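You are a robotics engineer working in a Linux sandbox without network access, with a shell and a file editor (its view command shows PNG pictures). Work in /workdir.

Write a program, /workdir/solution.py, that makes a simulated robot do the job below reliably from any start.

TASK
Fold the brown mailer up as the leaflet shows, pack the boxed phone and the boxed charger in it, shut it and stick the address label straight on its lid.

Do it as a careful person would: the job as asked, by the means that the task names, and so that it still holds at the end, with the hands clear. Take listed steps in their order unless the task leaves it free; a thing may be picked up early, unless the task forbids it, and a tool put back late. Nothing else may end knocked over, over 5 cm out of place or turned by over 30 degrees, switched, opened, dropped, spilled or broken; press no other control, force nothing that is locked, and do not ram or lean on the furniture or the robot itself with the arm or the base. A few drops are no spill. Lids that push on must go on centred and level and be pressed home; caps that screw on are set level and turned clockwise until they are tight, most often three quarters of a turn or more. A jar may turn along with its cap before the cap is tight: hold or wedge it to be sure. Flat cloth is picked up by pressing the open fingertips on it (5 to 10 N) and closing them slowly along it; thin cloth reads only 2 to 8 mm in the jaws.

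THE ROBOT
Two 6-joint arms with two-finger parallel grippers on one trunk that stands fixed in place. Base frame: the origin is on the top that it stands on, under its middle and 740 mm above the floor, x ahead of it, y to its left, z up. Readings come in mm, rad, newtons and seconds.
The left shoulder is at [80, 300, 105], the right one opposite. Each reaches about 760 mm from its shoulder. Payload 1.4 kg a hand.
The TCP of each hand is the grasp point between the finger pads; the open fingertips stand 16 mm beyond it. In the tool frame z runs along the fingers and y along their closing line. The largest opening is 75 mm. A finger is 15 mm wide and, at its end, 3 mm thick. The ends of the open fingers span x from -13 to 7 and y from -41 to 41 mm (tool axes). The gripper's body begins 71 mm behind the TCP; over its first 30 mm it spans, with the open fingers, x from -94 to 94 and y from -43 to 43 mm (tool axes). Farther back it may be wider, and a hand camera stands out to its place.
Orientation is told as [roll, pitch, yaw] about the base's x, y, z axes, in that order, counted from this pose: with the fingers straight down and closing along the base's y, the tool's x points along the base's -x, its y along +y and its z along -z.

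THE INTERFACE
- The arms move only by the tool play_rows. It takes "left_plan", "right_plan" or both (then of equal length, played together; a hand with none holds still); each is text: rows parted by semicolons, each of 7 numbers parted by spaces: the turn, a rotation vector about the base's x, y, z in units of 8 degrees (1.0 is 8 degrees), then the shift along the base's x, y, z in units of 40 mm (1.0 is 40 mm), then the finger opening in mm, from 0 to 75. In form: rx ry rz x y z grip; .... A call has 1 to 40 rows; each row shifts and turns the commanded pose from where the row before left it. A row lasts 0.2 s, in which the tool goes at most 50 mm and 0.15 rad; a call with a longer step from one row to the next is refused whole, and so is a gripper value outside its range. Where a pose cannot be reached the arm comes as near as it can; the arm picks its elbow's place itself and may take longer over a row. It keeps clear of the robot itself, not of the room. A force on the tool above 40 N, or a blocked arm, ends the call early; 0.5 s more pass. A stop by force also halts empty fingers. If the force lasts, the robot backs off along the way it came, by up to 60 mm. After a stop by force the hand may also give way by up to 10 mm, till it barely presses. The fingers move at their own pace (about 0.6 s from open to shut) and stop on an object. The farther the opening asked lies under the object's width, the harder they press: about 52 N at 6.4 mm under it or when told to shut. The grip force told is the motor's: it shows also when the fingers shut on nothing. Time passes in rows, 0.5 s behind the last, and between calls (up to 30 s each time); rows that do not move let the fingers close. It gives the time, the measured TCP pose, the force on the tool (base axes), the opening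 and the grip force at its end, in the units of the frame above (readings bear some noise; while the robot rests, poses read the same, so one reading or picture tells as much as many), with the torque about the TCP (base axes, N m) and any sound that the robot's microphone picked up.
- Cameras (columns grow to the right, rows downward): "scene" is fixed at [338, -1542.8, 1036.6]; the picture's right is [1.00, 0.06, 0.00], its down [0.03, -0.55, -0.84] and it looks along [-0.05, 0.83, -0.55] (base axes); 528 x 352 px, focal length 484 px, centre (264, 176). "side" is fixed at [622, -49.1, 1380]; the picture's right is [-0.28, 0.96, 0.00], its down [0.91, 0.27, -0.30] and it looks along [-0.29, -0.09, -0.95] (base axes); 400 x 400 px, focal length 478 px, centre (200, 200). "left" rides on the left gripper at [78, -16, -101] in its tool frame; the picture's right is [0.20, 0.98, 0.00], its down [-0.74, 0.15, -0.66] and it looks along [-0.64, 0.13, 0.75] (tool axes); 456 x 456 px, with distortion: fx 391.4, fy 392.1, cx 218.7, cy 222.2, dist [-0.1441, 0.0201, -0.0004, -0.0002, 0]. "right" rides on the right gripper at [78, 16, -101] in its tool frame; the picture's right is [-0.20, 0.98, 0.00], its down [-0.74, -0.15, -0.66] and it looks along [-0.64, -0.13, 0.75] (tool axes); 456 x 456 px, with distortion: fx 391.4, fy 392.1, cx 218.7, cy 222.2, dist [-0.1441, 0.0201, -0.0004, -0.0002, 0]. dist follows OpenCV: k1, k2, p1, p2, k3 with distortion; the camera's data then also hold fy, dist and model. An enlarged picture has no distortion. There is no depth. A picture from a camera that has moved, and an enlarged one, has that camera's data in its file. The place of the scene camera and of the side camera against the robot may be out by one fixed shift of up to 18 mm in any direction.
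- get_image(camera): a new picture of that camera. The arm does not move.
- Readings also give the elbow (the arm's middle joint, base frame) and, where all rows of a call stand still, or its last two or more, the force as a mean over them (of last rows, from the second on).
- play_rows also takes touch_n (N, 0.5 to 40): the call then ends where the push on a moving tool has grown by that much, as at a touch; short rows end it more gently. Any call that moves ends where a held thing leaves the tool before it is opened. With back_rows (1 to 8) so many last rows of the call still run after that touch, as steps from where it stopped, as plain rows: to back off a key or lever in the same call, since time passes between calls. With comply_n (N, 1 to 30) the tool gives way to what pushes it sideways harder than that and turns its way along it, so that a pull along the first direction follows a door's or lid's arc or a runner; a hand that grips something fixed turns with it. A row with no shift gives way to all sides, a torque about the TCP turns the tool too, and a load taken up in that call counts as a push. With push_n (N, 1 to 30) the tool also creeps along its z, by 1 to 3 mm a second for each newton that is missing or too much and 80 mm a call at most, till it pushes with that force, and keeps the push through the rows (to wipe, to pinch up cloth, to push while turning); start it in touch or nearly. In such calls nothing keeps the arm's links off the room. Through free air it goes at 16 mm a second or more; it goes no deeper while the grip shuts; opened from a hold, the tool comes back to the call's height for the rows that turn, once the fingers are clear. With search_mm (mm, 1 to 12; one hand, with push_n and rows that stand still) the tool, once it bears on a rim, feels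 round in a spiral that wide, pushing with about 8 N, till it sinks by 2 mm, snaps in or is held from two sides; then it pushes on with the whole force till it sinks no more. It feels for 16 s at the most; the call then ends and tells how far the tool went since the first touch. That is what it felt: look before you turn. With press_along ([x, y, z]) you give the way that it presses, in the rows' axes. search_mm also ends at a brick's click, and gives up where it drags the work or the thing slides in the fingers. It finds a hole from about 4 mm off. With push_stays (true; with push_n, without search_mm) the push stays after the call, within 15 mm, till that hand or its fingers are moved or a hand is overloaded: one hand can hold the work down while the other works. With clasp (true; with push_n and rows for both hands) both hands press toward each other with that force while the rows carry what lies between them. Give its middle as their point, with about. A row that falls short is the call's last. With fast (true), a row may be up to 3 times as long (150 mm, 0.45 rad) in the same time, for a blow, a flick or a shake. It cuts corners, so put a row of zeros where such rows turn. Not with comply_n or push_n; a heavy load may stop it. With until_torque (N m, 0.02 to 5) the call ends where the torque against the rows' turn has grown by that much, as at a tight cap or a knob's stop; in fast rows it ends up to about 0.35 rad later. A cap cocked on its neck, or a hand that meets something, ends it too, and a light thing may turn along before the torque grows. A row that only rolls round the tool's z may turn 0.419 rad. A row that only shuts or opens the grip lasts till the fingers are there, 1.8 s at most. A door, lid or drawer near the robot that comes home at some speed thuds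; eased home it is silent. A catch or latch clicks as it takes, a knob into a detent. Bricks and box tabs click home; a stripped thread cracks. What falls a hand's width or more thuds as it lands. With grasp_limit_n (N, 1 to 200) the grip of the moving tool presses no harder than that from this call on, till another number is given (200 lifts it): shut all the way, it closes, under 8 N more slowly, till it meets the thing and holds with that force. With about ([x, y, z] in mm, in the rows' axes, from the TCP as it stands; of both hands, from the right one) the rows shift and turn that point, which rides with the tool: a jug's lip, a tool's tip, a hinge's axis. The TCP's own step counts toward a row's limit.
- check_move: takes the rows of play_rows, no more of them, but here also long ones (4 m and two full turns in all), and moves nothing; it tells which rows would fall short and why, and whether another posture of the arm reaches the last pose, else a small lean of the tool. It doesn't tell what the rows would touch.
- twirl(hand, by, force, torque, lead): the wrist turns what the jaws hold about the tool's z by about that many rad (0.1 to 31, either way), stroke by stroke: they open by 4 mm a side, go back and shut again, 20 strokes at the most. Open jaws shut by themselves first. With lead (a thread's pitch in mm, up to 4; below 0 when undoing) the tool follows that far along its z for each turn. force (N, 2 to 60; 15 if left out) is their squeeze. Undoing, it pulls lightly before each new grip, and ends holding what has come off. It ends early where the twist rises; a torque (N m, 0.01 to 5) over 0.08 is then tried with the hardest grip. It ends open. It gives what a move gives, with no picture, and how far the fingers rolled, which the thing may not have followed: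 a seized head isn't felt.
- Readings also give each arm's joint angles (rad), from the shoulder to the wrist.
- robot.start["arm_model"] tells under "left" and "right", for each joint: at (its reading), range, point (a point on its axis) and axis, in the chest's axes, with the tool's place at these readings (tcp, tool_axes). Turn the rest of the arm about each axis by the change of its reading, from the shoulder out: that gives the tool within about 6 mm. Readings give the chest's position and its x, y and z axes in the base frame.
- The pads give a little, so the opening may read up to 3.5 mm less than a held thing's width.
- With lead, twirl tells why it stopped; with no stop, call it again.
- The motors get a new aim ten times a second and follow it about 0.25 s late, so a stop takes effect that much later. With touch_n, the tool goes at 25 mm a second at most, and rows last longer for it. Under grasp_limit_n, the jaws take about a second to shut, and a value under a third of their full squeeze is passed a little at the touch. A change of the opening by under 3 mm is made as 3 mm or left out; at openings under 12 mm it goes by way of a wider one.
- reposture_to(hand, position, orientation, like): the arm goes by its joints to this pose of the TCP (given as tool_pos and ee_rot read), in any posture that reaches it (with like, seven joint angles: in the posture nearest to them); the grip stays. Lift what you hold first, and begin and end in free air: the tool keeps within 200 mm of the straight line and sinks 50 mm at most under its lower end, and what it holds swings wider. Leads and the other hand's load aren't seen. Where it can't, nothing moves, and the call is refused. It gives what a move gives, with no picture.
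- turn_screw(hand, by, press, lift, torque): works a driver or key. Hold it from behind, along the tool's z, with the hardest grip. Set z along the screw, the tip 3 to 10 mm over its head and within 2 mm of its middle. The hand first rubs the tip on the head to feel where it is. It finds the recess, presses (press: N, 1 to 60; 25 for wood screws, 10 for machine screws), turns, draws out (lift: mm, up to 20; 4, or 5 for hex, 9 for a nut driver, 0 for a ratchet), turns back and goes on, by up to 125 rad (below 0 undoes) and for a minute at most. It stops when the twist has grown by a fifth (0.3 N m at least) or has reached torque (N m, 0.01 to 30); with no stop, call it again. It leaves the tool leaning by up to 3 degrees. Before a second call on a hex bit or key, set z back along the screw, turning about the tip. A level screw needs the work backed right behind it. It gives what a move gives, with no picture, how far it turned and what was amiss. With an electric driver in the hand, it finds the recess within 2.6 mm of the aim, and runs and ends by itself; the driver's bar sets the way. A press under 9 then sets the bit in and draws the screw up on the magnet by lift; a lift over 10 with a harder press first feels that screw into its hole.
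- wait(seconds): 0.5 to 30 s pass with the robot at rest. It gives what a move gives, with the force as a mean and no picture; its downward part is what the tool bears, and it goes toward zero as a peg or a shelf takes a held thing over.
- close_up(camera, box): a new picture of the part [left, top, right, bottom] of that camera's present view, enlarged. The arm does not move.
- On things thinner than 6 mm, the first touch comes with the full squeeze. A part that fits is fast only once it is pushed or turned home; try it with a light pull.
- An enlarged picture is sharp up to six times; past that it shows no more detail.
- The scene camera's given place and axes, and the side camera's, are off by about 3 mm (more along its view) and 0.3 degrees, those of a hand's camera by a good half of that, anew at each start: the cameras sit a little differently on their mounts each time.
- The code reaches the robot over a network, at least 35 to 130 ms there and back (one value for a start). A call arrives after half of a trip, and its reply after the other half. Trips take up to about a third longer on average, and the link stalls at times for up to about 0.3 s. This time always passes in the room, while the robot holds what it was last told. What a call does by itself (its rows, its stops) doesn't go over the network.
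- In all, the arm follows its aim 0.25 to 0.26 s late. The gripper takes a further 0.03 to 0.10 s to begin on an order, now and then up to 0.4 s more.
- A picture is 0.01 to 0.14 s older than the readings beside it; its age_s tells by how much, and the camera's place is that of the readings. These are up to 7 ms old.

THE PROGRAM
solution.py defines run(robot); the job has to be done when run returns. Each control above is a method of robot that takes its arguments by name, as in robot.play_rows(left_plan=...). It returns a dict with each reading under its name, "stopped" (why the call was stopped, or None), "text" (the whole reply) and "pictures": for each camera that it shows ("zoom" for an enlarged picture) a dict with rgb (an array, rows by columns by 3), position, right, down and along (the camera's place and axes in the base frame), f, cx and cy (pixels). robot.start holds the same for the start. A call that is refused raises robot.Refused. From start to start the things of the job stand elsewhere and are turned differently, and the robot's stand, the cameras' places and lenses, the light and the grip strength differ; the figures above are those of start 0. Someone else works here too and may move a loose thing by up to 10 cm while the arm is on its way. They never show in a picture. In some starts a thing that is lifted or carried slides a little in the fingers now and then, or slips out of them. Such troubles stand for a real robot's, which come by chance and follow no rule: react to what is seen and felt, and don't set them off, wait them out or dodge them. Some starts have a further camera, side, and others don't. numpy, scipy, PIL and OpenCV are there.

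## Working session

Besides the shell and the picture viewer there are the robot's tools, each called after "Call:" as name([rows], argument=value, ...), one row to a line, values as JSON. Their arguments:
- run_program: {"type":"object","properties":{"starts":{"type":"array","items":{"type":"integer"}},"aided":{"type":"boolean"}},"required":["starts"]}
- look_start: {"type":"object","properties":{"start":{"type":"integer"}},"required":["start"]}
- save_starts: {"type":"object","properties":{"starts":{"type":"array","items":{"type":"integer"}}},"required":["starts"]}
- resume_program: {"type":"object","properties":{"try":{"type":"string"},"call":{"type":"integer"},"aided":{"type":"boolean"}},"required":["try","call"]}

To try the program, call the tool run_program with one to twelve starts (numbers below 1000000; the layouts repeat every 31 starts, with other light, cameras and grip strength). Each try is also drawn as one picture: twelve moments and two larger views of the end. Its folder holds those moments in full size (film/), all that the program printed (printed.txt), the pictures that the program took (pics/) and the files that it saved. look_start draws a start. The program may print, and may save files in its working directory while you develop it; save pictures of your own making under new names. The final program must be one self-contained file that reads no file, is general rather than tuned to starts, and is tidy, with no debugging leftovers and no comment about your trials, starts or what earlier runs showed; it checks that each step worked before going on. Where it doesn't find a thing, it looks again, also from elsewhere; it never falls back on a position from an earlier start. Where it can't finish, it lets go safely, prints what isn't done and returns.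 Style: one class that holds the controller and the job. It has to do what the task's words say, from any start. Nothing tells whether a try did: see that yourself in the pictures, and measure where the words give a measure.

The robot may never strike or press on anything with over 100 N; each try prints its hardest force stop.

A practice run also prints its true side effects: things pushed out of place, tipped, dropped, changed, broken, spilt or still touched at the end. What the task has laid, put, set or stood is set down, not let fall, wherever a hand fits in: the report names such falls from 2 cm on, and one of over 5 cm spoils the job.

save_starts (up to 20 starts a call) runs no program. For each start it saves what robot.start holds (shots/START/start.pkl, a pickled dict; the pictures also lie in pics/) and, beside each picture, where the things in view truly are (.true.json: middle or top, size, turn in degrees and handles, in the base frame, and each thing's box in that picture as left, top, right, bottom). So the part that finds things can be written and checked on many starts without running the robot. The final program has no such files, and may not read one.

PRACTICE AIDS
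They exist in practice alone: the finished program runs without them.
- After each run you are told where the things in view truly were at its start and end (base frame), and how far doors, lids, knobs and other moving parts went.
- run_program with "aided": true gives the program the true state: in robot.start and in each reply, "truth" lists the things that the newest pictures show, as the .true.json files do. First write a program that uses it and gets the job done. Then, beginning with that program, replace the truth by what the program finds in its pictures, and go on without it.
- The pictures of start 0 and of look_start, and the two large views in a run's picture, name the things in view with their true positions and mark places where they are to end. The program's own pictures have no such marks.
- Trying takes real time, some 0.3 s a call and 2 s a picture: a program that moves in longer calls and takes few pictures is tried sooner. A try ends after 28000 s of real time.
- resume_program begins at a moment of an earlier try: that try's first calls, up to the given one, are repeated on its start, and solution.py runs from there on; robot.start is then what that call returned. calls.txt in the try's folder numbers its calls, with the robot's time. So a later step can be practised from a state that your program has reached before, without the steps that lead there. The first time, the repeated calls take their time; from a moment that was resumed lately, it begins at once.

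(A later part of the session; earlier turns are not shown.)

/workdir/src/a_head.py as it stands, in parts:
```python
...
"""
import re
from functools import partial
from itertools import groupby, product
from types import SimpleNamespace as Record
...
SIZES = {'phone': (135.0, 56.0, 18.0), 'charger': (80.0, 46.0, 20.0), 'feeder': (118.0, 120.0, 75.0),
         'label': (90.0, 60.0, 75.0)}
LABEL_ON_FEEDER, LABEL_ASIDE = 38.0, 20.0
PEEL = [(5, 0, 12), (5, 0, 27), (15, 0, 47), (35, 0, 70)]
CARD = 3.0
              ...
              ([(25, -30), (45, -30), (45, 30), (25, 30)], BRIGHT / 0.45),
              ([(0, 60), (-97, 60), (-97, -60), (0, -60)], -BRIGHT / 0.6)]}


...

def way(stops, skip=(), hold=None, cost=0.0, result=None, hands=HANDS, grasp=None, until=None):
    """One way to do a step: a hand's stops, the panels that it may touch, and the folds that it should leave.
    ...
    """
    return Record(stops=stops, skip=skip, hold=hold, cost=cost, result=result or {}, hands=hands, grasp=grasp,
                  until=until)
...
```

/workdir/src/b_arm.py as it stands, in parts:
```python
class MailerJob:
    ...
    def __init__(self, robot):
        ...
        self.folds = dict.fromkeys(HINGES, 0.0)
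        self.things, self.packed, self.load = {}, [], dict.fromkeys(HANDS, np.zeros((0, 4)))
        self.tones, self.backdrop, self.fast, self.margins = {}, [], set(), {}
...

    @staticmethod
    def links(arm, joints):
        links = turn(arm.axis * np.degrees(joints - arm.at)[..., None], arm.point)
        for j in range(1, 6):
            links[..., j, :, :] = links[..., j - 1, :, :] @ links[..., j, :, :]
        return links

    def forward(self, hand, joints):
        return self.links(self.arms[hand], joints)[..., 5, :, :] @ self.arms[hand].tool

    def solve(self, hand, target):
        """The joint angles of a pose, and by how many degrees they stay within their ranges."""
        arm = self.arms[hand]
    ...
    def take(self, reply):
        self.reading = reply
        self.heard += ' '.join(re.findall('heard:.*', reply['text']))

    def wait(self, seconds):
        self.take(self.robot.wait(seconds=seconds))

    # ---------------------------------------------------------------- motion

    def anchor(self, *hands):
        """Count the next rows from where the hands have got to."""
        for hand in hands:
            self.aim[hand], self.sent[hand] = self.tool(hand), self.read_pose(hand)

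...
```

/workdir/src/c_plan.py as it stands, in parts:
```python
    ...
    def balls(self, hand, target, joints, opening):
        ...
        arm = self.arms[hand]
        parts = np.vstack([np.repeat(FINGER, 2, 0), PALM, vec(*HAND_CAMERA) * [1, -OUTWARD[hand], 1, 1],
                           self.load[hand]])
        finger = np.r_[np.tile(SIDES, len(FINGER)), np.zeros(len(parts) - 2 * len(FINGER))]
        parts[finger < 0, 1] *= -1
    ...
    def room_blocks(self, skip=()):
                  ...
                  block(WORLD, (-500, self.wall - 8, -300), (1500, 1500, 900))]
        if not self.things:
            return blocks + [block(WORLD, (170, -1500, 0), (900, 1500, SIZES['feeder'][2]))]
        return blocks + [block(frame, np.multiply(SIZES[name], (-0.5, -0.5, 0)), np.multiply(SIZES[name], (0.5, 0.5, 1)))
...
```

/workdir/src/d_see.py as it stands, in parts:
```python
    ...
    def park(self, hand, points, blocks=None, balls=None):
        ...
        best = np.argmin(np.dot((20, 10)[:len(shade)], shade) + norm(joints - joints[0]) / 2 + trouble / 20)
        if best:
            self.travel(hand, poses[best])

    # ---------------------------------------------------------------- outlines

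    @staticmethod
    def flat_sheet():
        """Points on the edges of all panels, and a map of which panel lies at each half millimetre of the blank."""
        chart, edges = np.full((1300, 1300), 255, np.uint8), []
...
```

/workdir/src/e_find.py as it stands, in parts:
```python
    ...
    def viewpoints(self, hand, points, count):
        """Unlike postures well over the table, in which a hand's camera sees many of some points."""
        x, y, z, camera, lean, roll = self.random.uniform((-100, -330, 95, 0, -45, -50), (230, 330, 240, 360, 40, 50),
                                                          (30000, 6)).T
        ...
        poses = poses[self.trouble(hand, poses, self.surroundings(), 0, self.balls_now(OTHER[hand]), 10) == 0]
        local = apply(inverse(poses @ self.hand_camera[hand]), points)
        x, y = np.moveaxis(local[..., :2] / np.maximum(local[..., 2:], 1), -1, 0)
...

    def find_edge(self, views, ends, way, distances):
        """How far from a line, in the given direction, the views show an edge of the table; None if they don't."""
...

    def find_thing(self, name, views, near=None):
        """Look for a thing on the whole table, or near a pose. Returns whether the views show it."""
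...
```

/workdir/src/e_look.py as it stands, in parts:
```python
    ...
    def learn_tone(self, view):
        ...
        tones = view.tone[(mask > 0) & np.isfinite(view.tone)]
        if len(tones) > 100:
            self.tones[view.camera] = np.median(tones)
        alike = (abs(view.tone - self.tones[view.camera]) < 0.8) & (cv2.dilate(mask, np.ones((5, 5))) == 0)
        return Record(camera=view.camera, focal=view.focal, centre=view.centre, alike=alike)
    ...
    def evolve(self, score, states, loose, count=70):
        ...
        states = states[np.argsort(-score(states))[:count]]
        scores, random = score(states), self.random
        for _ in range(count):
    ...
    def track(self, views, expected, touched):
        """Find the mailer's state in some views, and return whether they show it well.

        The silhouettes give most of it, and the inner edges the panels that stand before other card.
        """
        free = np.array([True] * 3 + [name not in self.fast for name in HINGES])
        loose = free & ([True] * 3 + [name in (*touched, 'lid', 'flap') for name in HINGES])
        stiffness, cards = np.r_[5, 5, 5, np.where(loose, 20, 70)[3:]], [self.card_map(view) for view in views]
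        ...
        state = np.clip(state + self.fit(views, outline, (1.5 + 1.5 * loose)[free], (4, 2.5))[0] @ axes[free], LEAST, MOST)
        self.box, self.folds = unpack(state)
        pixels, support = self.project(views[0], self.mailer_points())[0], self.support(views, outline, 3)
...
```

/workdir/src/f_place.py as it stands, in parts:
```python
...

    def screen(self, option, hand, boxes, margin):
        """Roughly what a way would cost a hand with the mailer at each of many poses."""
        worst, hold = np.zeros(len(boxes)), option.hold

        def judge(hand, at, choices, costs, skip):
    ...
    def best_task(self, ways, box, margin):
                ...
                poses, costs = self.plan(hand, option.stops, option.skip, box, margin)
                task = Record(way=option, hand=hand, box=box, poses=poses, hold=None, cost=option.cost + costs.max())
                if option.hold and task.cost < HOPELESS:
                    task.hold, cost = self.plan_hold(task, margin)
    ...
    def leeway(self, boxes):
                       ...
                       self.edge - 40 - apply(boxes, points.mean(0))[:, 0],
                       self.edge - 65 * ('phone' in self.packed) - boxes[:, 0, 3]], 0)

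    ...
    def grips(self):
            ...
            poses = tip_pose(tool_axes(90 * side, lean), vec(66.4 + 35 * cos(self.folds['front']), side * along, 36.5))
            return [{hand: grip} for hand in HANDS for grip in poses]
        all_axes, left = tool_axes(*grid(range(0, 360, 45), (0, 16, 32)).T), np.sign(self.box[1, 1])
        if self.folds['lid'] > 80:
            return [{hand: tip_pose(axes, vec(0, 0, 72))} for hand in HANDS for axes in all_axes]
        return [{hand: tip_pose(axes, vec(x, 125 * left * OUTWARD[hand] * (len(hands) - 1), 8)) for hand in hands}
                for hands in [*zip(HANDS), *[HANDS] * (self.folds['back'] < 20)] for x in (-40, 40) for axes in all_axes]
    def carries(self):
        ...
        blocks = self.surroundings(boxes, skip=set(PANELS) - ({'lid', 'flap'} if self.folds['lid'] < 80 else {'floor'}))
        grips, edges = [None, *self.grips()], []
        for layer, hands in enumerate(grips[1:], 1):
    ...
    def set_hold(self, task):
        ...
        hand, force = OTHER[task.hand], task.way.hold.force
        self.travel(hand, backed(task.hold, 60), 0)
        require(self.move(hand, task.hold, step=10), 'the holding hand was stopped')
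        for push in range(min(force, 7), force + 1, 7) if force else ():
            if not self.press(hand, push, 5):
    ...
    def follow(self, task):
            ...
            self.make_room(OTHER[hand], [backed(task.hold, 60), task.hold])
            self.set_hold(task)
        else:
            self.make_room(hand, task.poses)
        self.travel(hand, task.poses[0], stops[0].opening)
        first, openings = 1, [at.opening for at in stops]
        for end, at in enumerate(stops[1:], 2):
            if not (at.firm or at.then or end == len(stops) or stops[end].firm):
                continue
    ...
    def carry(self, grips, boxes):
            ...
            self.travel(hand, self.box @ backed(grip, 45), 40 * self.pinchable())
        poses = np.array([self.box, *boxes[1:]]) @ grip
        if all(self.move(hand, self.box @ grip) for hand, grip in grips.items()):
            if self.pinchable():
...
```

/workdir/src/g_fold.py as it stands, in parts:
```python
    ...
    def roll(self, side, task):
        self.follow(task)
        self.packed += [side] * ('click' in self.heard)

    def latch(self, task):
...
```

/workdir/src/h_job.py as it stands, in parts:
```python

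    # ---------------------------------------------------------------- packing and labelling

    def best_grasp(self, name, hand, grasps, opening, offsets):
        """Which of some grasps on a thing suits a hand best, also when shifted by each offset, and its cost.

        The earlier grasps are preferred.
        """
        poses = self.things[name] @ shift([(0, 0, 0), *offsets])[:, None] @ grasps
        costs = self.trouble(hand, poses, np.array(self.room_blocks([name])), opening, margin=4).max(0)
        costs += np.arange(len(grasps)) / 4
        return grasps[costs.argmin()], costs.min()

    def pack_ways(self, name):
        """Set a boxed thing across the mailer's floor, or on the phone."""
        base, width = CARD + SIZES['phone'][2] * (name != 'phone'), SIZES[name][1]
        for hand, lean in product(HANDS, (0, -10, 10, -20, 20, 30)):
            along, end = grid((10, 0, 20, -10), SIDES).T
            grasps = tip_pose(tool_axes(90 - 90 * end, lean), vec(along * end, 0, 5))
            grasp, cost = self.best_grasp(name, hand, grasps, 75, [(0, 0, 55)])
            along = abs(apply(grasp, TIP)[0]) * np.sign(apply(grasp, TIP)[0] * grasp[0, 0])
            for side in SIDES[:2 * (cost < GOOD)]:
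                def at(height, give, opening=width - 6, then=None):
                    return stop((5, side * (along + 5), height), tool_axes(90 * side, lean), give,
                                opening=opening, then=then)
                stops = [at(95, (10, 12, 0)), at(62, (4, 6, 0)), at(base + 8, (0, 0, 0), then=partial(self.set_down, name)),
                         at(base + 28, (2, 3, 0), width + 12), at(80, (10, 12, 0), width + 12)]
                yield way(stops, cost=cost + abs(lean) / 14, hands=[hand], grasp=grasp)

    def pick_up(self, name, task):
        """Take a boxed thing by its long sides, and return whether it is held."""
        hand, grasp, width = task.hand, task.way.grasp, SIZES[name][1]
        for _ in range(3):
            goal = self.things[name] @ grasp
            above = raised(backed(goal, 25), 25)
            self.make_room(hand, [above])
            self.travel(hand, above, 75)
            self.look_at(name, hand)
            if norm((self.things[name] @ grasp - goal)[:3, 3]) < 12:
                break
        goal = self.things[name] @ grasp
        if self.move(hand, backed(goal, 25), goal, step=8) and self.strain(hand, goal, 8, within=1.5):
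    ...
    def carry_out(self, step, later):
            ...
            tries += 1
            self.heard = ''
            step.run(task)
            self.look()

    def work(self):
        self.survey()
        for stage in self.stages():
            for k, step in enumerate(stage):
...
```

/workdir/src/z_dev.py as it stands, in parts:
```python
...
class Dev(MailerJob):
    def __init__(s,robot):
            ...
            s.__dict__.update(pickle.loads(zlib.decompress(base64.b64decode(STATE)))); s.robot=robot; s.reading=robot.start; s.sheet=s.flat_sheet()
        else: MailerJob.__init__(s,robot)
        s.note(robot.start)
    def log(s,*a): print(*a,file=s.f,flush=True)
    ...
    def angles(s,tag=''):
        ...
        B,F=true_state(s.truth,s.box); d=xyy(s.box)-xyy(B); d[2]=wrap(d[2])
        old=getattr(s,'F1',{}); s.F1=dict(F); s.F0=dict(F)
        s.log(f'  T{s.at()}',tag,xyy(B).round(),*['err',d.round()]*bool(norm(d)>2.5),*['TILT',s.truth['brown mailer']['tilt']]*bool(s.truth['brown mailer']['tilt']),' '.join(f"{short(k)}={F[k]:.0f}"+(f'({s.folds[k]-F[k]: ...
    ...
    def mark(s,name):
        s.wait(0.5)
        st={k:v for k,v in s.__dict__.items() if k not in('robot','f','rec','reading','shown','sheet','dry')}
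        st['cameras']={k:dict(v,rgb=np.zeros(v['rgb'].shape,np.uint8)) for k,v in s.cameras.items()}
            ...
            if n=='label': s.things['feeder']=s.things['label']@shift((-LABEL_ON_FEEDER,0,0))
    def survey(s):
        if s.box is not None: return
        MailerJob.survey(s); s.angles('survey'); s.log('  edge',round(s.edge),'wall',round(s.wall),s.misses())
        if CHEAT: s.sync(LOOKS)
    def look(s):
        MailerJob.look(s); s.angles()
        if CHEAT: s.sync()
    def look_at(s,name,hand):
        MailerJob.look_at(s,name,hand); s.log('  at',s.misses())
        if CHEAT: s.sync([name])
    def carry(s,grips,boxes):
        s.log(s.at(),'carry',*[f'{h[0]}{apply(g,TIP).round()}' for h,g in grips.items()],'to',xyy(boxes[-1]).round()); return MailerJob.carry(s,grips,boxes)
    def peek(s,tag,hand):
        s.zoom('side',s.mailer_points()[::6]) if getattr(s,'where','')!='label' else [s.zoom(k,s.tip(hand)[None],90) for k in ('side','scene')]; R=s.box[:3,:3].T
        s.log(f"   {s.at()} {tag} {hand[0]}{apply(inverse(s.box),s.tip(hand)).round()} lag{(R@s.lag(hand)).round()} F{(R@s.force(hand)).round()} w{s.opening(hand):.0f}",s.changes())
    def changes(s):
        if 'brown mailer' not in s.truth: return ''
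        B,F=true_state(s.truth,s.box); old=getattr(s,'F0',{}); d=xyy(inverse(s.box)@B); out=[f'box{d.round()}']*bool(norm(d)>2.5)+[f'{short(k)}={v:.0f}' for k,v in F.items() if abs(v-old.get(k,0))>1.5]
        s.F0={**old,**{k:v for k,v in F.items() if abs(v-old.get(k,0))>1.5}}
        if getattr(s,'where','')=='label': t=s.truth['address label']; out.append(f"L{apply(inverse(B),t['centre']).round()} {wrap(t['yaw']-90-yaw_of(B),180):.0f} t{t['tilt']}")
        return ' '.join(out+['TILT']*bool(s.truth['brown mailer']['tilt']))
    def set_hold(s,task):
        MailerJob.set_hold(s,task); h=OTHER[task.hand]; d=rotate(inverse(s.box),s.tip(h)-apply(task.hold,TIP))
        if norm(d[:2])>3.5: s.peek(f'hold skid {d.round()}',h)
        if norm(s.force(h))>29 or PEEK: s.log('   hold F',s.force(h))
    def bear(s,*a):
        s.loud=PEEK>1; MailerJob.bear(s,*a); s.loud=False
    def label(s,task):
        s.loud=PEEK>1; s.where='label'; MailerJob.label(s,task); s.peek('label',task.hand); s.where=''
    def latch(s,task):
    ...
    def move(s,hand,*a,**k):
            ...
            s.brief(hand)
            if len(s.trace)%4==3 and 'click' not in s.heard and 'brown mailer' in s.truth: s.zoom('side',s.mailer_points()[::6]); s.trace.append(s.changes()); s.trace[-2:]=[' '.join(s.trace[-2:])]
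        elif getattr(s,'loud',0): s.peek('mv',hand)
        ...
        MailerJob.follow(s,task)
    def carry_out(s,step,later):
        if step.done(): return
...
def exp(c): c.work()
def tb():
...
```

```bash
cd /workdir && cp -r src old/src_ctx9 && python3 --version && grep -h -A6 "stick the label" runs/07[2-8]*/log.txt | grep ">>" | head; cat > /tmp/e1.py <<'E'
exec(open('/workdir/tools/ed.py').read())
ed('a_head.py',
'import re\n','import re\nfrom contextlib import suppress\n',
"""         'label': (90.0, 60.0, 75.0)}
""","""         'label': (90.0, 60.0, 75.0), 'stuck label': (90.0, 60.0, 66.0)}
""",
"""              ([(0, 60), (-97, 60), (-97, -60), (0, -60)], -BRIGHT / 0.6)]}
""","""              ([(0, 60), (-97, 60), (-97, -60), (0, -60)], -BRIGHT / 0.6)],
    'stuck label': [([(45, -30), (45, 30), (-45, 30), (-45, -30), (45, -30)], -BROWN)]}
""",
("        self.things, self.packed, self.load","        self.random"),
"""        self.last_seen, self.fast, self.tones, self.backdrop = None, set(), {}, []
        self.things, self.held, self.label_place, self.finished = {}, None, None, set()
""",
"""def way(stops, skip=(), hold=None, cost=0.0, result=None, hands=HANDS, grasp=None, until=None):""",
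"""def way(stops, skip=(), hold=None, cost=0.0, result=None, hands=HANDS, fetch=None, until=None):""",
"hands=hands, grasp=grasp,","hands=hands, fetch=fetch,",
)
ed('b_arm.py',
"""        self.heard += ' '.join(re.findall('heard:.*', reply['text']))
""","""        self.heard += ' '.join(re.findall('heard:.*', reply['text']))
        if self.held and self.held.name != 'label' and not self.grasps(self.held.hand, self.held.name):
            name, self.held = self.held.name, None
            raise RuntimeError(f'the {name} slipped from the fingers')

    def grasps(self, hand, name):
        return -4.7 < self.opening(hand) - SIZES[name][1] < 4

    def free_hands(self):
        return [hand for hand in HANDS if not self.held or hand != self.held.hand]
""")
ed('c_plan.py',
"""        parts = np.vstack([np.repeat(FINGER, 2, 0), PALM, vec(*HAND_CAMERA) * [1, -OUTWARD[hand], 1, 1],
                           self.load[hand]])
""","""        parts = np.vstack([np.repeat(FINGER, 2, 0), PALM, vec(*HAND_CAMERA) * [1, -OUTWARD[hand], 1, 1],
                           *([] if hand in self.free_hands() else self.held.load)])
""",
"        if not self.things:\n","        if self.last_seen is None:\n",
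)
ed('d_see.py',
"""        if best:
            self.travel(hand, poses[best])
""","""        if best:
            with suppress(RuntimeError):
                self.travel(hand, poses[best])

    def clear_view(self, points):
        for hand in HANDS:
            self.park(hand, points)
""",
("    @staticmethod\n    def thing_outline","    @staticmethod\n    def edge_outline"),
'''    @staticmethod
    def thing_outline(name, frame, view=None, spacing=5.0):
        """The edges of a thing's top; the charger is blue all round, so its near edges show at its foot."""
        lines = [(*point, *way, *tint) for corners, tint in LOOKS[name]
                 for point, way in zip(*along_lines(corners, spacing))]
        points, ways, tint = np.split(np.array(lines), 3, 1)
        points, ways = apply(frame, points), rotate(frame, ways)
        near = view and name == 'charger' and np.cross(ways, view.eye[:3, 3] - points)[:, 2] < 0
        return Record(points=points + vec(0, 0, np.where(near, 0, SIZES[name][2])), ways=ways, tint=tint,
                      seen=np.ones(len(lines), bool), shade=np.zeros(len(lines)))

''')
ed('e_find.py',
("        x, y, z, camera, lean, roll = self.random.uniform","        local = apply(inverse(poses @"),
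'''        x, y, z, *turns = self.random.uniform((160, -330, 95, 0, -45, -50), (490, 330, 240, 360, 40, 50), (30000, 6)).T
        poses = tip_pose(tool_axes(*turns), vec(x, y + points[:, 1].mean(), z))
        poses = poses[(self.solve(hand, poses)[1] > 10) & (norm(poses[:, :2, 3] - self.arms[hand].foot[:2]) > 240)]
        poses = poses[:2000]
        poses = poses[self.trouble(hand, poses, self.surroundings(), 0, self.balls_now(OTHER[hand]), 10) == 0]
        require(len(poses), f'the {hand} hand finds no place to look from')
''',
"    def find_edge(self",'''    def watch(self, points, turn=0):
        """A view of some points from a free hand, the nearer one in even turns; none if it can't get there."""
        hands, views = sorted(self.free_hands(), key=lambda hand: -OUTWARD[hand] * points[:, 1].mean()), []
        hand = hands[turn % len(hands)]
        with suppress(RuntimeError):
            self.travel(hand, self.viewpoints(hand, points, 1)[0], 0)
            views.append(self.snap(hand))
        return views

    def find_edge(self''',
("    def find_thing(self",None),
'''    def match_thing(self, name, views, near=None):
        """The pose in which some views show a thing, on the whole table or near a pose; None if they don't."""
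        frame = WORLD if near is None else near
        sweeps = [(range(40, 460, 12), range(-850, 620, 12), range(0, 360, 18), 9) if near is None else
                  (range(-130, 131, 10), range(-130, 131, 10), range(-84, 85, 12), 8),
                  (range(-15, 16, 3), range(-15, 16, 3), range(-16, 17, 4), 4)]
        for xs, ys, yaws, span in sweeps:
            motions = frame @ flat_pose(*grid(xs, ys, yaws).T) @ inverse(frame)
            frame = self.search(views, lambda view: self.thing_outline(name, frame, span < 5 and view, 16),
                                motions, span) @ frame

        def outline(view, change=(0, 0, 0)):
            return self.thing_outline(name, frame @ flat_pose(*change), view)

        frame = frame @ flat_pose(*self.fit(views, outline, (6, 6, 6), (6, 3))[0])
        supports = [self.support([view], outline, 3) for view in views]
        if any(len(support) > 30 and support.mean() > least for support, least in (
                (np.concatenate(supports), 0.65), *[(support, 0.8) for support in supports])):
            return frame
        return None

    def find_thing(self, name, views, near=None):
        """Note where some views show a thing, or forget its place; returns whether they show it."""
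        frame = self.match_thing(name, views, near)
        self.things.pop(name, None)
        if frame is not None:
            self.things[name] = frame
            if name == 'label':
                self.things['feeder'] = frame @ shift((-LABEL_ON_FEEDER, 0, 0))
        return frame is not None

    def seek(self, name):
        """Look for a thing on one stretch of the table after another, first from afar and then from the hands."""
        views, stretches = [], [grid(range(80, 400, 40), range(y - 150, y + 151, 50), [20]) for y in (-500, 300, -100)]
        for points in stretches:
            self.clear_view(points)
            views += [self.zoom(camera, points, 150) for camera in self.fixed_cameras]
            if self.find_thing(name, views):
                return True
        for points in stretches * 2:
            views += self.watch(points)
            if self.find_thing(name, views):
                return True
        return False

    def study_blank(self):
        """Learn the arms' and the cameras' errors from views of the blank, and return whether it lay still."""
        points = self.mailer_points()[::6]
        self.clear_view(points)
        views = [self.zoom(camera, points) for camera in self.fixed_cameras]
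        for hand in HANDS:
            for viewpoint in self.viewpoints(hand, points, 8):
                with suppress(RuntimeError):
                    self.travel(hand, viewpoint, 0)
                    views.append(self.snap(hand))
            self.park(hand, points)
        self.calibrate(views, (30, 20, 12, 6, 3))
        good = self.calibrate(views, (10, 5, 3))
        for view in views:
            self.learn_tone(view)
        self.find_table(views)
        return len(good) > len(views) / 2 and self.in_place()

    def survey(self):
        """Find the blank, learn the errors from it, and find the table's edge and the things."""
        first = views = [self.view(camera, self.cameras[camera]) for camera in self.fixed_cameras]
        for _ in range(3):
            if any(map(self.find_blank, views)):
                self.find_table(views)
                if self.study_blank():
                    break
            self.clear_view(grid(range(100, 400, 40), range(-400, 401, 50), [0]))
            first = views = [self.snap(camera) for camera in self.fixed_cameras]
        else:
            raise RuntimeError('the flat mailer was not found')
        views = first + [self.snap(camera) for camera in self.fixed_cameras]
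        for view in views:
            view.eye = self.eye(view)
        self.backdrop = [self.learn_tone(view) for view in views]
        self.find_table(views)
        for name in ('phone', 'charger', 'label'):
            if not self.find_thing(name, views):
                self.seek(name)
        self.last_seen = self.state()
''')
ed('e_look.py',
"""        if len(tones) > 100:
            self.tones[view.camera] = np.median(tones)
""","""        if len(tones) > 100 or view.camera not in self.tones:
            self.tones[view.camera] = np.median(tones) if len(tones) else np.nan
""",
'''        """Find the mailer's state in some views, and return whether they show it well.
''','''        """How well some views, from 0 to 1, show the mailer in the state that suits them best, and that state.
''',
"""        free = np.array([True] * 3 + [name not in self.fast for name in HINGES])
""","""        fast = {*self.fast, *LID[1:] * self.is_shut(unpack(self.last_seen)[1])}
        free = np.array([True] * 3 + [name not in fast for name in HINGES])
""",
("        self.box, self.folds = unpack(state)",None),
'''        pixels = self.project(views[0], self.mailer_points(*unpack(state)))[0]
        within = ((pixels > 0) & (pixels < views[0].colour.shape[1::-1])).all(1).mean()
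        support = self.support(views, outline, 3)
        return support.sum() / max(60, len(support)) * min(1, within + 0.15), state

    def look(self, touched=()):
        """See how the mailer lies and is folded. Where that stays in doubt, look wider, and from a hand as well."""
        expected, fits = self.state(), []
        for attempt, guess in enumerate((expected, expected, self.last_seen)):
            box = unpack(guess)[0]
            points = np.vstack([self.mailer_points(box, unpack(state)[1])[::8] for state in (expected, self.last_seen)])
            self.clear_view(points)
            views = [self.zoom(camera, points, 160 if attempt else 60) for camera in self.fixed_cameras]
            if attempt or len(views) < 2:
                views += self.watch(points, attempt == 2)
            fits.append((*self.track(views, guess, HINGES if attempt else touched), views))
            if fits[-1][0] > 0.75:
                break
        support, state, views = max(fits, key=lambda fit: fit[0])
        require(support > 0.5, 'the mailer cannot be made out')
        self.last_seen, (self.box, self.folds) = state, unpack(state)
        if self.is_shut(self.folds):
            frame = self.match_thing('stuck label', views, self.box)
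            if frame is not None and (abs(apply(inverse(self.box), frame[:3, 3])) < (50, 80, 1)).all():
                self.label_place = inverse(self.box) @ frame

    @staticmethod
    def is_shut(folds):
        return bool(folds['lid'] > 82)

    def in_place(self):
        """Whether the mailer still lies where it was last seen."""
        view = self.zoom(self.fixed_cameras[0], self.mailer_points()[::6], 100)
        return self.moved_by(view) < 1500

    def moved_by(self, view):
        shifts = grid(*[(0, -15, 15, -40, 40, -80, 80)] * 2) @ np.eye(2, len(LEAST))
        covered = self.overlap(view, np.maximum(self.card_map(view), 0), self.state() + shifts)
        return covered.max() - covered[0]
''')
ed('f_place.py',
"""        worst, hold = np.zeros(len(boxes)), option.hold
""","""        worst, hold = self.crowding(option, boxes), option.hold
""",
"    def screen(self",'''    def crowding(self, option, boxes):
        """The cost of the mailer standing, at each pose, in the way of the hand that fetches a thing."""
        if self.held or not option.fetch:
            return np.zeros(len(boxes))
        return (short_of(gaps(option.fetch.balls, self.surroundings(boxes)[:, -len(PANELS):]), 8) ** 2).sum(-1) / 4

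    def screen(self''',
"""                task = Record(way=option, hand=hand, box=box, poses=poses, hold=None, cost=option.cost + costs.max())
""","""                cost = option.cost + max(*costs, *self.crowding(option, box[None]))
                task = Record(way=option, hand=hand, box=box, poses=poses, hold=None, cost=cost)
""",
"('phone' in self.packed)","('phone' in self.finished)",
"            return [{hand: grip} for hand in HANDS for grip in poses]","            return [{hand: grip} for hand in self.free_hands() for grip in poses]",
"""        if self.folds['lid'] > 80:
            return [{hand: tip_pose(axes, vec(0, 0, 72))} for hand in HANDS for axes in all_axes]
""","""        if self.fast:
            return [{hand: tip_pose(axes, vec(0, 0, 72))} for hand in self.free_hands() for axes in all_axes
                    if self.is_shut(self.folds)]
""",
"        grips, edges = [None, *self.grips()], []","        grips, edges = [None, *self.grips()], [np.zeros((0, 3))]",
"""        self.travel(hand, backed(task.hold, 60), 0)
""","""        self.travel(hand, backed(task.hold, 60), 0)
        require(task.way.hold.start or self.in_place(), 'the mailer was moved')
""",
"""            self.set_hold(task)
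        else:
            self.make_room(hand, task.poses)
        self.travel(hand, task.poses[0], stops[0].opening)
""","""            self.set_hold(task)
            self.travel(hand, task.poses[0], stops[0].opening)
        else:
            self.make_room(hand, task.poses)
            self.travel(hand, task.poses[0], stops[0].opening)
            require(self.in_place(), 'the mailer was moved')
""",
"""        poses = np.array([self.box, *boxes[1:]]) @ grip
""","""        require(self.in_place(), 'the mailer was moved')
        poses = np.array([self.box, *boxes[1:]]) @ grip
""")
ed('g_fold.py',
"""        self.follow(task)
        self.packed += [side] * ('click' in self.heard)
""","""        self.heard = ''
        self.follow(task)
        if 'click' in self.heard:
            latched = {**dict.fromkeys((*task.way.skip, *WALLS.values()), 90), **task.way.result}
            self.folds.update(latched)
            self.fast.update(latched)
""")
open('/workdir/src/h_job.py','w').write('''
    # ---------------------------------------------------------------- packing and labelling

    def best_grasp(self, name, hand, grasps, opening, offsets):
        """Which of some grasps on a thing suits a hand best, also when shifted by each offset, and its cost.

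        The earlier grasps are preferred.
        """
        if name not in self.things:
            return None, np.inf
        poses = self.things[name] @ shift([(0, 0, 0), *offsets])[:, None] @ grasps
        costs = self.trouble(hand, poses, np.array(self.room_blocks([name])), opening, margin=4).max(0)
        costs += np.arange(len(grasps)) / 4
        best = costs.argmin()
        return Record(grasp=grasps[best], balls=self.balls_at(hand, poses[0, best], opening)), costs[best]

    def come_near(self, name, hand, near, opening):
        """Take a hand to a pose in a thing's frame, and return that frame as it is seen from there."""
        was = self.things[name]
        self.make_room(hand, [was @ near])
        self.travel(hand, was @ near, opening)
        top = apply(was, [(0, 0, SIZES[name][2])])
        views = [self.snap(hand), *[self.zoom(camera, top, 170) for camera in self.fixed_cameras]]
        require(self.find_thing(name, views, was) and norm(((self.things[name] - was) @ near)[:3, 3]) < 12,
                f'the {name} was moved')
        return self.things[name]

    def take_up(self, name, task, centres, radius):
        """Note that a hand holds a thing, which some balls in the thing's frame stand for."""
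        grasp = task.way.fetch.grasp
        self.held = Record(name=name, hand=task.hand, way=task.way, origin=self.things.pop(name) @ grasp,
                           load=vec(*apply(inverse(grasp), centres).T, radius))

    def pack_ways(self, name):
        """Set a boxed thing across the mailer's floor, or on the phone."""
        base, width = CARD + SIZES['phone'][2] * (name != 'phone'), SIZES[name][1]
        for hand, lean in product(HANDS, (0, -10, 10, -20, 20, 30)):
            along, end = grid((10, 0, 20, -10), SIDES).T
            grasps = tip_pose(tool_axes(90 - 90 * end, lean), vec(along * end, 0, 5))
            fetch, cost = self.best_grasp(name, hand, grasps, 75, [(0, 0, 55)])
            for side in SIDES[:2 * (cost < GOOD)]:
                def at(height, give, opening=width - 6, then=None):
                    along = apply(fetch.grasp, TIP)[0] * np.sign(fetch.grasp[0, 0])
                    return stop((5, side * (along + 5), height), tool_axes(90 * side, lean), give,
                                opening=opening, then=then)
                stops = [at(95, (10, 12, 0)), at(62, (4, 6, 0)), at(base + 8, (0, 0, 0), then=self.set_down),
                         at(base + 28, (2, 3, 0), width + 12), at(80, (10, 12, 0), width + 12)]
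                yield way(stops, cost=cost + abs(lean) / 14, hands=[hand], fetch=fetch)

    def pick_up(self, name, task):
        """Take a boxed thing by its long sides."""
        hand, grasp, (length, width, _) = task.hand, task.way.fetch.grasp, SIZES[name]
        goal = self.come_near(name, hand, raised(backed(grasp, 25), 25), 75) @ grasp
        if self.move(hand, backed(goal, 25), goal, step=8) and self.strain(hand, goal, 8, within=1.5):
            self.move(hand, grip=width - 6, rest=2)
        if self.grasps(hand, name):
            self.take_up(name, task, vec(np.linspace(-0.5, 0.5, 5) * (length - width / 2), 0, 9), width / 2)
        self.move(hand, backed(goal, 25), raised(backed(goal, 25), 35), grip=None if self.held else 75, step=8)
        require(self.held, f'the fingers missed the {name}')

    def set_down(self, task):
        """Lower the held thing until it is borne, and let go of it."""
        require(self.held, 'the hand is empty')
        self.move(task.hand, rest=3, push_n=3, press_along=[0, 0, -1])
        name, self.held = self.held.name, None
        self.finished.add(name)
        self.move(task.hand, grip=SIZES[name][1] + 12)

    def pack(self, name, task):
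        if not self.held:
            self.pick_up(name, task)
        self.follow(task)

    def find_again(self, name):
        """Find a thing that has been lost from sight; one that has slipped into the mailer may stay there."""
        require(self.seek(name), f'the {name} was not found')
        corners = apply(inverse(self.box) @ self.things[name], grid((-0.5, 0.5), (-0.5, 0.5), [0]) * SIZES[name])
        if name != 'label' and (abs(corners[:, :2]) < (70, 106)).all():
            self.finished.add(name)
            del self.things[name]

    def label_ways(self):
        """Lay the label on the lid from the end that the fingers hold; the other hand sticks it down."""
        for hand, side, slant in product(HANDS, SIDES, (0, 20)):
            def grasp(tilt, height):
                axes = rotation((0, 0, -side * slant)) @ axes_along(vec(0, side * cos(tilt), -sin(tilt)), (-1, 0, 0))
                return tip_pose(axes, vec(36, -16 * side, height), (0, 0, 16))

            grasps = np.array([grasp(tilt, 73) for tilt in range(25, 50, 5)])
            fetch, cost = self.best_grasp('label', hand, grasps, 26, [(25, -25 * side, 5), PEEL[-1]])
            for tilt, yaw in product((28, 40), (0, 180)[:2 * (cost < 2 * GOOD)]):
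                frame = flat_pose(0, LABEL_ASIDE, yaw) @ shift((0, 0, 66))

                def at(x, y, z, give=(0, 0, 0), **more):
                    target = frame @ shift((x, -side * y, z)) @ grasp(tilt, 6)
                    return stop(apply(target, TIP), target[:3, :3], give, **more)

                hang = 46 * sin(tilt)
                stops = [at(0, 0, 75, (15, 15, 15)), at(0, 0, hang + 8, firm=8), at(0, 0, hang - 8, firm=8),
                         at(0, 2, 0, firm=8, then=self.stick), at(0, 2, 5, opening=12, firm=1),
                         at(24, 32, 11, opening=12, firm=1), at(24, 32, 35, (10, 10, 10), opening=12)]
                hold = brace(apply(frame, (-18, 8 * side, 4)), (6, 6), force=5, skip=['lid'], start=3)
                yield way(stops, ['lid'], hold, cost + tilt / 14 - 2 + slant / 20, hands=[hand], fetch=fetch)

    def stick(self, task):
        self.held = None
        with suppress(RuntimeError):
            self.set_hold(task)

    def label(self, task):
        """Pinch the label where it overhangs the feeder, peel it off, and lay it on."""
        if not self.held:
            hand, grasp = task.hand, task.way.fetch.grasp
            frame = self.come_near('label', hand, shift(vec(25, np.copysign(25, grasp[1, 3]), 5)) @ grasp, 30)
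            self.move(hand, frame @ grasp, step=6)
            self.strain(hand, frame @ grasp, 8, within=1)
            self.move(hand, grip=0, rest=2)
            self.move(hand, *frame @ shift(PEEL) @ grasp, step=4)
            self.take_up('label', task, [(-20, 0, 70), (15, 0, 70)], 38)
        self.follow(task)

    def rub_ways(self):
        """Press the label down from end to end."""
        frame = flat_pose(0, LABEL_ASIDE, 0) if self.label_place is None else self.label_place
        for camera, lean in product(range(0, 360, 90), (0, 20)):
            stops = [stop(apply(frame, (x, 0, z)), tool_axes(camera, lean), (0, 10, 25), opening=30 * (camera % 180 == 0))
                     for x in range(-36, 37, 18) for z in (76, 59, 76)]
            stops[-1].then = lambda task: self.finished.add('rubbing')
            yield way([stop(stops[0].place + (0, 0, 30), stops[0].axes, (10, 10, 25)), *stops], ['lid'],
                      cost=lean / 10 + camera % 180 / 45)

    # ---------------------------------------------------------------- the job

    def stages(self):
        """The steps in their order; those of one stage are best done with the mailer in one place."""
        def step(name, ways, done, run=self.follow, weight=5, thing=None):
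            return Record(name=name, ways=lambda: list(ways()), done=done, run=run, weight=weight, thing=thing,
                          tries=0, moves=0)

        def fold(name, ways, hinge, least, weight=5, covered=lambda: False):
            new = step(name, ways, lambda: self.folds[hinge] > least - 3 * new.tries or covered(), weight=weight)
            return new

        yield [fold('raise the front wall', self.front_ways, 'front', 54)]
        yield [fold('raise the back wall', self.back_ways, 'back', 45),
               *[fold(f'crease the {WALLS[end]} wall', partial(self.crease_ways, end), WALLS[end], 83, 3 + 2 * end)
                 for end in (-1, 1)]]
        boxes, costs, _ = self.carries()
        for side in sorted(SIDES, key=lambda side: min(costs + self.outlook([*self.side_ways(side)], boxes, 9))):
            yield [*[fold(f'fold a {WALLS[end]} ear in', partial(self.ear_ways, end, side), (WALLS[end] + ' ear', side),
                          75, covered=lambda: self.folds['outer', side] > 25) for end in SIDES],
                   step('roll a side wall in', partial(self.side_ways, side), lambda: ('inner', side) in self.fast,
                        partial(self.roll, side), 9)]
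        yield [fold('fold the flap', self.flap_ways, 'flap', 54),
               *[fold('fold a wing', partial(self.wing_ways, side), ('wing', side), 80) for side in SIDES]]
        yield [*[step(f'pack the {name}', partial(self.pack_ways, name), partial(self.finished.issuperset, [name]),
                      partial(self.pack, name), 9, name) for name in ('phone', 'charger')],
               step('shut the lid', self.shut_ways, lambda: self.is_shut(self.folds), weight=12),
               step('stick the label on', self.label_ways, lambda: self.label_place is not None, self.label, 20, 'label'),
               step('press the label down', self.rub_ways, lambda: 'rubbing' in self.finished, weight=0)]

    def attempt(self, step, later):
        """Make one try at a step and look at the outcome, or else find what it needs or move the mailer for it."""
        if step.thing and step.thing not in self.things and not self.held:
            return self.find_again(step.thing)
        ways = [self.held.way] if self.held else step.ways()
        task = self.best_task(ways, self.box, 5)
        cost = task.cost + np.sum(self.prospect(later, self.box[None], 5))
        if cost > GOOD * (1 + step.moves) and step.moves < 6:
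            bring = self.find_place(ways, later, min(cost, 2 * HOPELESS))
            if bring:
                step.moves += 1
                return bring()
        require(task.cost < HOPELESS, 'the arms find no way to do it')
        step.run(task)
        self.look(task.way.skip)
        step.tries += 1

    def back_off(self):
        """Draw back each hand that is at the mailer or at a thing."""
        self.anchor(*HANDS)
        for hand in HANDS:
            if gaps(self.balls_now(hand)[:4], self.surroundings()).min() < 20:
                self.withdraw(hand, 50)

    def do_stage(self, stage):
        """Work on the first step of a stage that isn't seen to be done, until there is none."""
        setbacks = []
        while todo := [step for step in stage if not step.done()]:
            require(todo[0].tries < 6, f'cannot {todo[0].name}: six tries failed')
            require(len(setbacks) < 8, f'cannot {todo[0].name}: {setbacks and setbacks[-1]}')
            try:
                self.attempt(todo[0], todo[1:])
            except (RuntimeError, self.robot.Refused) as failure:
                setbacks.append(failure)
                with suppress(RuntimeError):
                    self.back_off()
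                    self.look(HINGES)

    def let_go(self):
        """Put a held thing back where it was taken from, and take both hands clear."""
        self.back_off()
        if self.held:
            hand, origin = self.held.hand, self.held.origin
            self.travel(hand, raised(origin, 60))
            self.move(hand, origin, step=6)
            self.held = None
            self.move(hand, grip=self.opening(hand) + 15)
            self.withdraw(hand, 60)

    def undone(self):
        parts = {'folding the mailer': all(('inner', side) in self.fast for side in SIDES),
                 'packing the phone': 'phone' in self.finished, 'packing the charger': 'charger' in self.finished,
                 'shutting the mailer': self.is_shut(self.folds),
                 'sticking the label on straight': 'rubbing' in self.finished and abs(wrap(yaw_of(self.label_place), 180)) < 6}
        return [part for part, done in parts.items() if not done]

    def work(self):
        try:
            self.survey()
            for stage in self.stages():
                self.do_stage(stage)
        except (RuntimeError, self.robot.Refused) as failure:
            print(f'Giving up: {failure}.')
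            with suppress(RuntimeError, self.robot.Refused):
                self.let_go()
        if self.undone():
            print(f'Not done: {", ".join(self.undone())}.')


def run(robot):
    MailerJob(robot).work()
''')
E
python3 /tmp/e1.py && grep -n "packed\|self.load\|\.grasp\b" src/[a-y]*.py
```

```text
Python 3.13.15
   >> #535 1127s left hand out of reach: row 16 (row 16: joint 4 at its end (1 is at the shoulder); short by 4.0 mm and 0.105 rad)Traceback (most recent call last):
  File "/tmp/e1.py", line 2, in <module>
    ed('a_head.py',
    ~~^^^^^^^^^^^^^
    'import re\n','import re\nfrom contextlib import suppress\n',
    ^^^^^^^^^^^^^^^^^^^^^^^^^^^^^^^^^^^^^^^^^^^^^^^^^^^^^^^^^^^^^
    ...<13 lines>...
    "hands=hands, grasp=grasp,","hands=hands, fetch=fetch,",
    ^^^^^^^^^^^^^^^^^^^^^^^^^^^^^^^^^^^^^^^^^^^^^^^^^^^^^^^^
    )
    ^
  File "<string>", line 5, in ed
ValueError: substring not found
```

```bash
cd /workdir && grep -n "self.things, self.packed" src/* && python3 - <<'E'
s=open('/tmp/e1.py').read()
blk='''("        self.things, self.packed, self.load","        self.random"),
"""        self.last_seen, self.fast, self.tones, self.backdrop = None, set(), {}, []
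        self.things, self.held, self.label_place, self.finished = {}, None, None, set()
""",
'''
assert blk in s
s=s.replace(blk,'').replace("ed('b_arm.py',\n","ed('b_arm.py',\n"+blk)
open('/tmp/e1.py','w').write(s)
E
cp old/src_ctx9/* src/; python3 /tmp/e1.py && grep -n "packed\|self.load\|\.grasp\b" src/[a-y]*.py
```

```text
src/b_arm.py:21:        self.things, self.packed, self.load = {}, [], dict.fromkeys(HANDS, np.zeros((0, 4)))
src/h_job.py:30:        grasp = task.way.fetch.grasp
src/h_job.py:43:                    along = apply(fetch.grasp, TIP)[0] * np.sign(fetch.grasp[0, 0])
src/h_job.py:52:        hand, grasp, (length, width, _) = task.hand, task.way.fetch.grasp, SIZES[name]
src/h_job.py:113:            hand, grasp = task.hand, task.way.fetch.grasp
```

```bash
cd /workdir && cat > /tmp/e2.py <<'E'
exec(open('/workdir/tools/ed.py').read())
ed('z_dev.py',
("    def survey(s):","    def carry(s"),
'''    def survey(s):
        if s.box is not None: return
        MailerJob.survey(s); s.angles('survey'); s.log('  edge',round(s.edge),'wall',round(s.wall),s.misses())
    def calibrate(s,views,reaches):
        r=MailerJob.calibrate(s,views,reaches)
        if len(r)<len(views)-2: s.log('  calib',len(r),len(views))
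        return r
    def track(s,*a):
        r=MailerJob.track(s,*a); s.q.append(f'{r[0]:.2f}'); return r
    def look(s,touched=()):
        s.q=[]
        try: MailerJob.look(s,touched)
        finally: s.angles('q'+','.join(s.q) if len(s.q)>1 or s.q<['0.80'] else '')
        if s.label_place is not None:
            t=s.truth.get('address label'); s.log('  label',xyy(s.label_place),*([] if not t else [apply(inverse(true_state(s.truth,s.box)[0]),t['centre']),wrap(t['yaw']-s.truth['brown mailer']['yaw'],180),t['tilt']]))
    def moved_by(s,view):
        r=MailerJob.moved_by(s,view)
        if r>400: s.log('  moved_by',s.at(),round(r))
        return r
    def seek(s,name):
        s.log('  seek',name,s.at()); r=MailerJob.seek(s,name); s.log('  ->',r,s.at(),s.misses()); return r
    def find_thing(s,name,views,near=None):
        r=MailerJob.find_thing(s,name,views,near)
        if near is not None: s.log('  at',s.at(),r,s.misses().split(name)[-1].split(']')[0],*(['moved',xyy(inverse(near)@s.things[name])] if r and norm(xyy(inverse(near)@s.things[name]))>4 else []))
        return r
''',
("    def carry_out(s","def exp(c)"),
'''    def attempt(s,step,later):
        if step is not getattr(s,'step',None):
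            s.step=None; s.mark(f'{getattr(s,"k",0)+1:02}'); s.k=getattr(s,'k',0)+1; s.log(f'== {s.k}',step.name,s.at()); s.tries=0; s.step=step
            if s.k>LAST: raise KeyboardInterrupt
        try: MailerJob.attempt(s,step,later)
        except Exception as e: s.log('  SETBACK',s.at(),tb()[4:]); raise
PEEK=False; TRIES=9; LAST=99; ALL=(); NOSIDE=()
''',
"        else: MailerJob.__init__(s,robot)\n","""        else:
            if NOSIDE: robot.start=dict(robot.start,pictures={k:v for k,v in robot.start['pictures'].items() if k!='side'})
            MailerJob.__init__(s,robot)
        globals()['print']=lambda *a,p=print,**k: p(*a,**k) if k else s.log('NOTE',*a)
""",
"'sheet','dry')}","'sheet','dry','step','trace','backdrop')}; st['backdrop']=s.backdrop",
"        if norm(d[:2])>3.5: s.peek(f'hold skid {d.round()}',h)","        if norm(d[:2])>4.5: s.log(f'   hold skid {d.round()}')",
"MailerJob.label(s,task); s.peek('label',task.hand); s.where=''","MailerJob.label(s,task); s.where=''; s.loud=False",
"s.zoom('side',s.mailer_points()[::6]); s.trace","s.zoom(s.fixed_cameras[0],s.mailer_points()[::6]); s.trace",
"exec_placeholder" if False else "    s.F1=dict(F); s.F0=dict(F)" if False else "def exp(c): c.work()","def exp(c): c.work()",
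)
import re
s=open('/workdir/tools/sim.py').read()
a=s.index("    def survey(s): pass"); b=s.index("if __name__")
s=s[:a]+'''    def survey(s): s.last_seen=s.state()
    def look(s,touched=()): pass
    def carry(s,grips,boxes): s.box=boxes[-1]; s.out.append(f'C{"".join(h[0] for h in grips)}{xyy(s.box)}'); return True
    def follow(s,task):
        if s.name.endswith('down'): s.finished.add('rubbing')
        s.heard='click'; s.folds.update(task.way.result); s.out.append(f'{s.name}:{task.hand[0]}{task.cost:.0f}'); s.last=task
    def pack(s,name,task): s.follow(task); s.finished.add(name); del s.things[name]
    def label(s,task): s.follow(task); s.label_place=flat_pose(0,20,0)
    def back_off(s): pass
    def attempt(s,step,later):
        s.name=''.join(w[:2] for w in step.name.split() if w not in('the','a','an','in','on','wall'))+'down'*step.name.endswith('down'); MailerJob.attempt(s,step,later)
Fake.Refused=KeyError if 0 else type('Refused',(Exception,),{})
'''+s[b:]
open('/workdir/tools/sim.py','w').write(s)
E
python3 /tmp/e2.py; export OMP_NUM_THREADS=1; (timeout 560 python3 tools/sim.py 0 3 4 6 13 > /tmp/s1 2>&1 &  timeout 560 python3 tools/sim.py 1 7 15 21 22 > /tmp/s2 2>&1; wait); cat /tmp/s1 /tmp/s2 | cut -c1-420
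```

```text
0 42s Cr[383 -71 -20] rafr:r2 Cr[323 -161 -100] raba:l1 crba:l1 crfr:r1 Cr[293 -101 -150] fofrea:r1 fobaea:r3 rosi:r2 Cr[323 -131 160] fofrea:l1 fobaea:l2 Cr[308 -251 150] rosi:l1 Cr[338 49 -160] fofl:l0 Cr[323 -101 160] fowi:r1 fowi:l2 Cr[323 -41 40] paph:r0 pach:r0 shli:l3 shli:l2 stla:r5 prladodown:r0
3 63s Cr[375 -152 27] rafr:l1 Cr[330 -32 107] raba:r2 crba:r1 Cr[330 -152 137] crfr:r2 fofrea:l1 Cr[300 -62 147] fobaea:l2 rosi:l1 Cr[315 -32 -153] fofrea:r1 fobaea:r2 rosi:r7 fofl:l1 Cr[330 -92 157] fowi:r1 fowi:l2 Cr[345 -2 17] Cl[360 -2 17] paph:r1 pach:r1 shli:l4 shli:l4 stla:r0 prladodown:l0
Giving up: cannot pack the charger: the arms find no way to do it.
Not done: packing the charger, shutting the mailer, sticking the label on straight.
4 68s Clr[338 119 -17] rafr:r2 Cr[338 -61 -97] raba:l1 crba:l1 crfr:r0 Cr[293 -1 -147] fofrea:r1 fobaea:r3 Cr[323 -31 -157] rosi:r1 Cr[308 -31 153] fofrea:l1 fobaea:l2 Cl[323 89 153] rosi:l1 fofl:r0 fowi:r3 Cl[323 59 -177] fowi:l2 Cr[323 -61 23] paph:r0
6 35s Cr[293 73 13] rafr:l2 Cl[293 133 103] raba:r1 crba:r1 crfr:l1 Cr[278 133 -157] fofrea:r1 fobaea:r2 rosi:r3 Cr[263 -17 143] fofrea:l1 fobaea:l2 Cl[278 133 153] rosi:l2 fofl:r0 fowi:r2 Cl[293 73 -167] fowi:l1 Cr[323 -17 33] paph:r0 pach:l2 shli:l2 shli:l2 stla:l0 prladodown:l0
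13 47s Clr[307 -43 -8] rafr:r2 Cr[322 -193 -98] raba:l1 crba:l1 crfr:r4 Cr[292 -13 -148] fofrea:r1 fobaea:r3 Cr[292 77 -148] rosi:r1 Cr[292 -73 152] fofrea:l1 fobaea:l2 Cr[217 -73 122] rosi:l2 Cr[217 -73 -178] fofl:l0 fowi:r3 fowi:l1 Cr[322 -13 32] paph:r0 pach:r9 shli:l2 shli:l2 stla:l5 prladodown:l0
Giving up: cannot fold a wing: the arms find no way to do it.
Not done: packing the phone, packing the charger, shutting the mailer, sticking the label on straight.
1 30s Clr[308 -196 -19] rafr:r2 Cr[323 -256 -119] raba:l3 crba:l1 crfr:r4 Cr[323 -256 -169] Cr[323 -256 161] fofrea:l0 fobaea:l2 rosi:l1 Cr[323 -136 -159] fofrea:r1 fobaea:r2 rosi:r1 fofl:l0 Cr[323 -106 151] fowi:r1 Cr[323 -226 -169] Cr[233 -406 -149] Cr[248 -376 -139] Cr[233 -406 -149] Cr[248 -376 -139] Cr[233 -406 -149] Cr[248 -376 -139]
7 54s Cr[308 -196 -35] rafr:r3 Cr[338 -226 -105] raba:l2 crba:l1 crfr:r3 Cr[338 -286 25] fofrea:l0 fobaea:l2 Cr[323 -166 -155] rosi:r2 Cr[308 -226 155] fofrea:l0 fobaea:l2 rosi:l1 Cr[323 -106 155] fofl:r2 fowi:r1 fowi:l3 Cr[353 -16 15] Cr[293 -136 -25] paph:r0 pach:r0 shli:r3 shli:r3 stla:l0 prladodown:r0
15 26s Cr[268 -184 -10] rafr:r2 Cr[283 -184 -110] raba:l1 crba:l1 crfr:r3 Cr[298 -304 20] fofrea:l0 fobaea:l2 Cr[283 -154 -160] rosi:r1 Cr[283 -274 160] fofrea:l0 fobaea:l2 rosi:l1 Cr[268 -154 -150] fofl:l0 Cr[253 -364 -10] Cr[253 -364 0] fowi:l0 Cr[313 -4 20] fowi:r1 paph:r0 pach:r0 shli:l3 shli:l3 stla:l1 prladodown:l0
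21 57s Cr[384 -72 27] rafr:l1 Cl[339 -12 97] raba:r2 crba:r1 Cl[354 108 87] crfr:l1 Cl[294 -72 147] fofrea:l1 fobaea:l2 rosi:l1 Cr[309 -12 -153] fofrea:r1 fobaea:r2 Cr[309 -102 -153] rosi:r2 fofl:l0 Cr[324 -102 157] fowi:r1 fowi:l2 Cr[324 -72 17] paph:r0 pach:r27 shli:l3 shli:l3 stla:r0 prladodown:r0
22 43s Cr[310 -183 -16] rafr:r3 Cr[325 -183 -106] raba:l1 crba:l1 crfr:r2 Cr[340 -153 -166] fofrea:r1 fobaea:r3 rosi:r1 Cr[310 -63 154] fofrea:l1 fobaea:l2 Cr[310 -303 154] rosi:l2 Cr[340 -93 154] fofl:r0 fowi:r1 Cr[385 -93 4] fowi:r2 Cr[355 -153 -46] paph:r0 pach:r0 shli:r2 shli:r2 stla:r0 prladodown:r0
```

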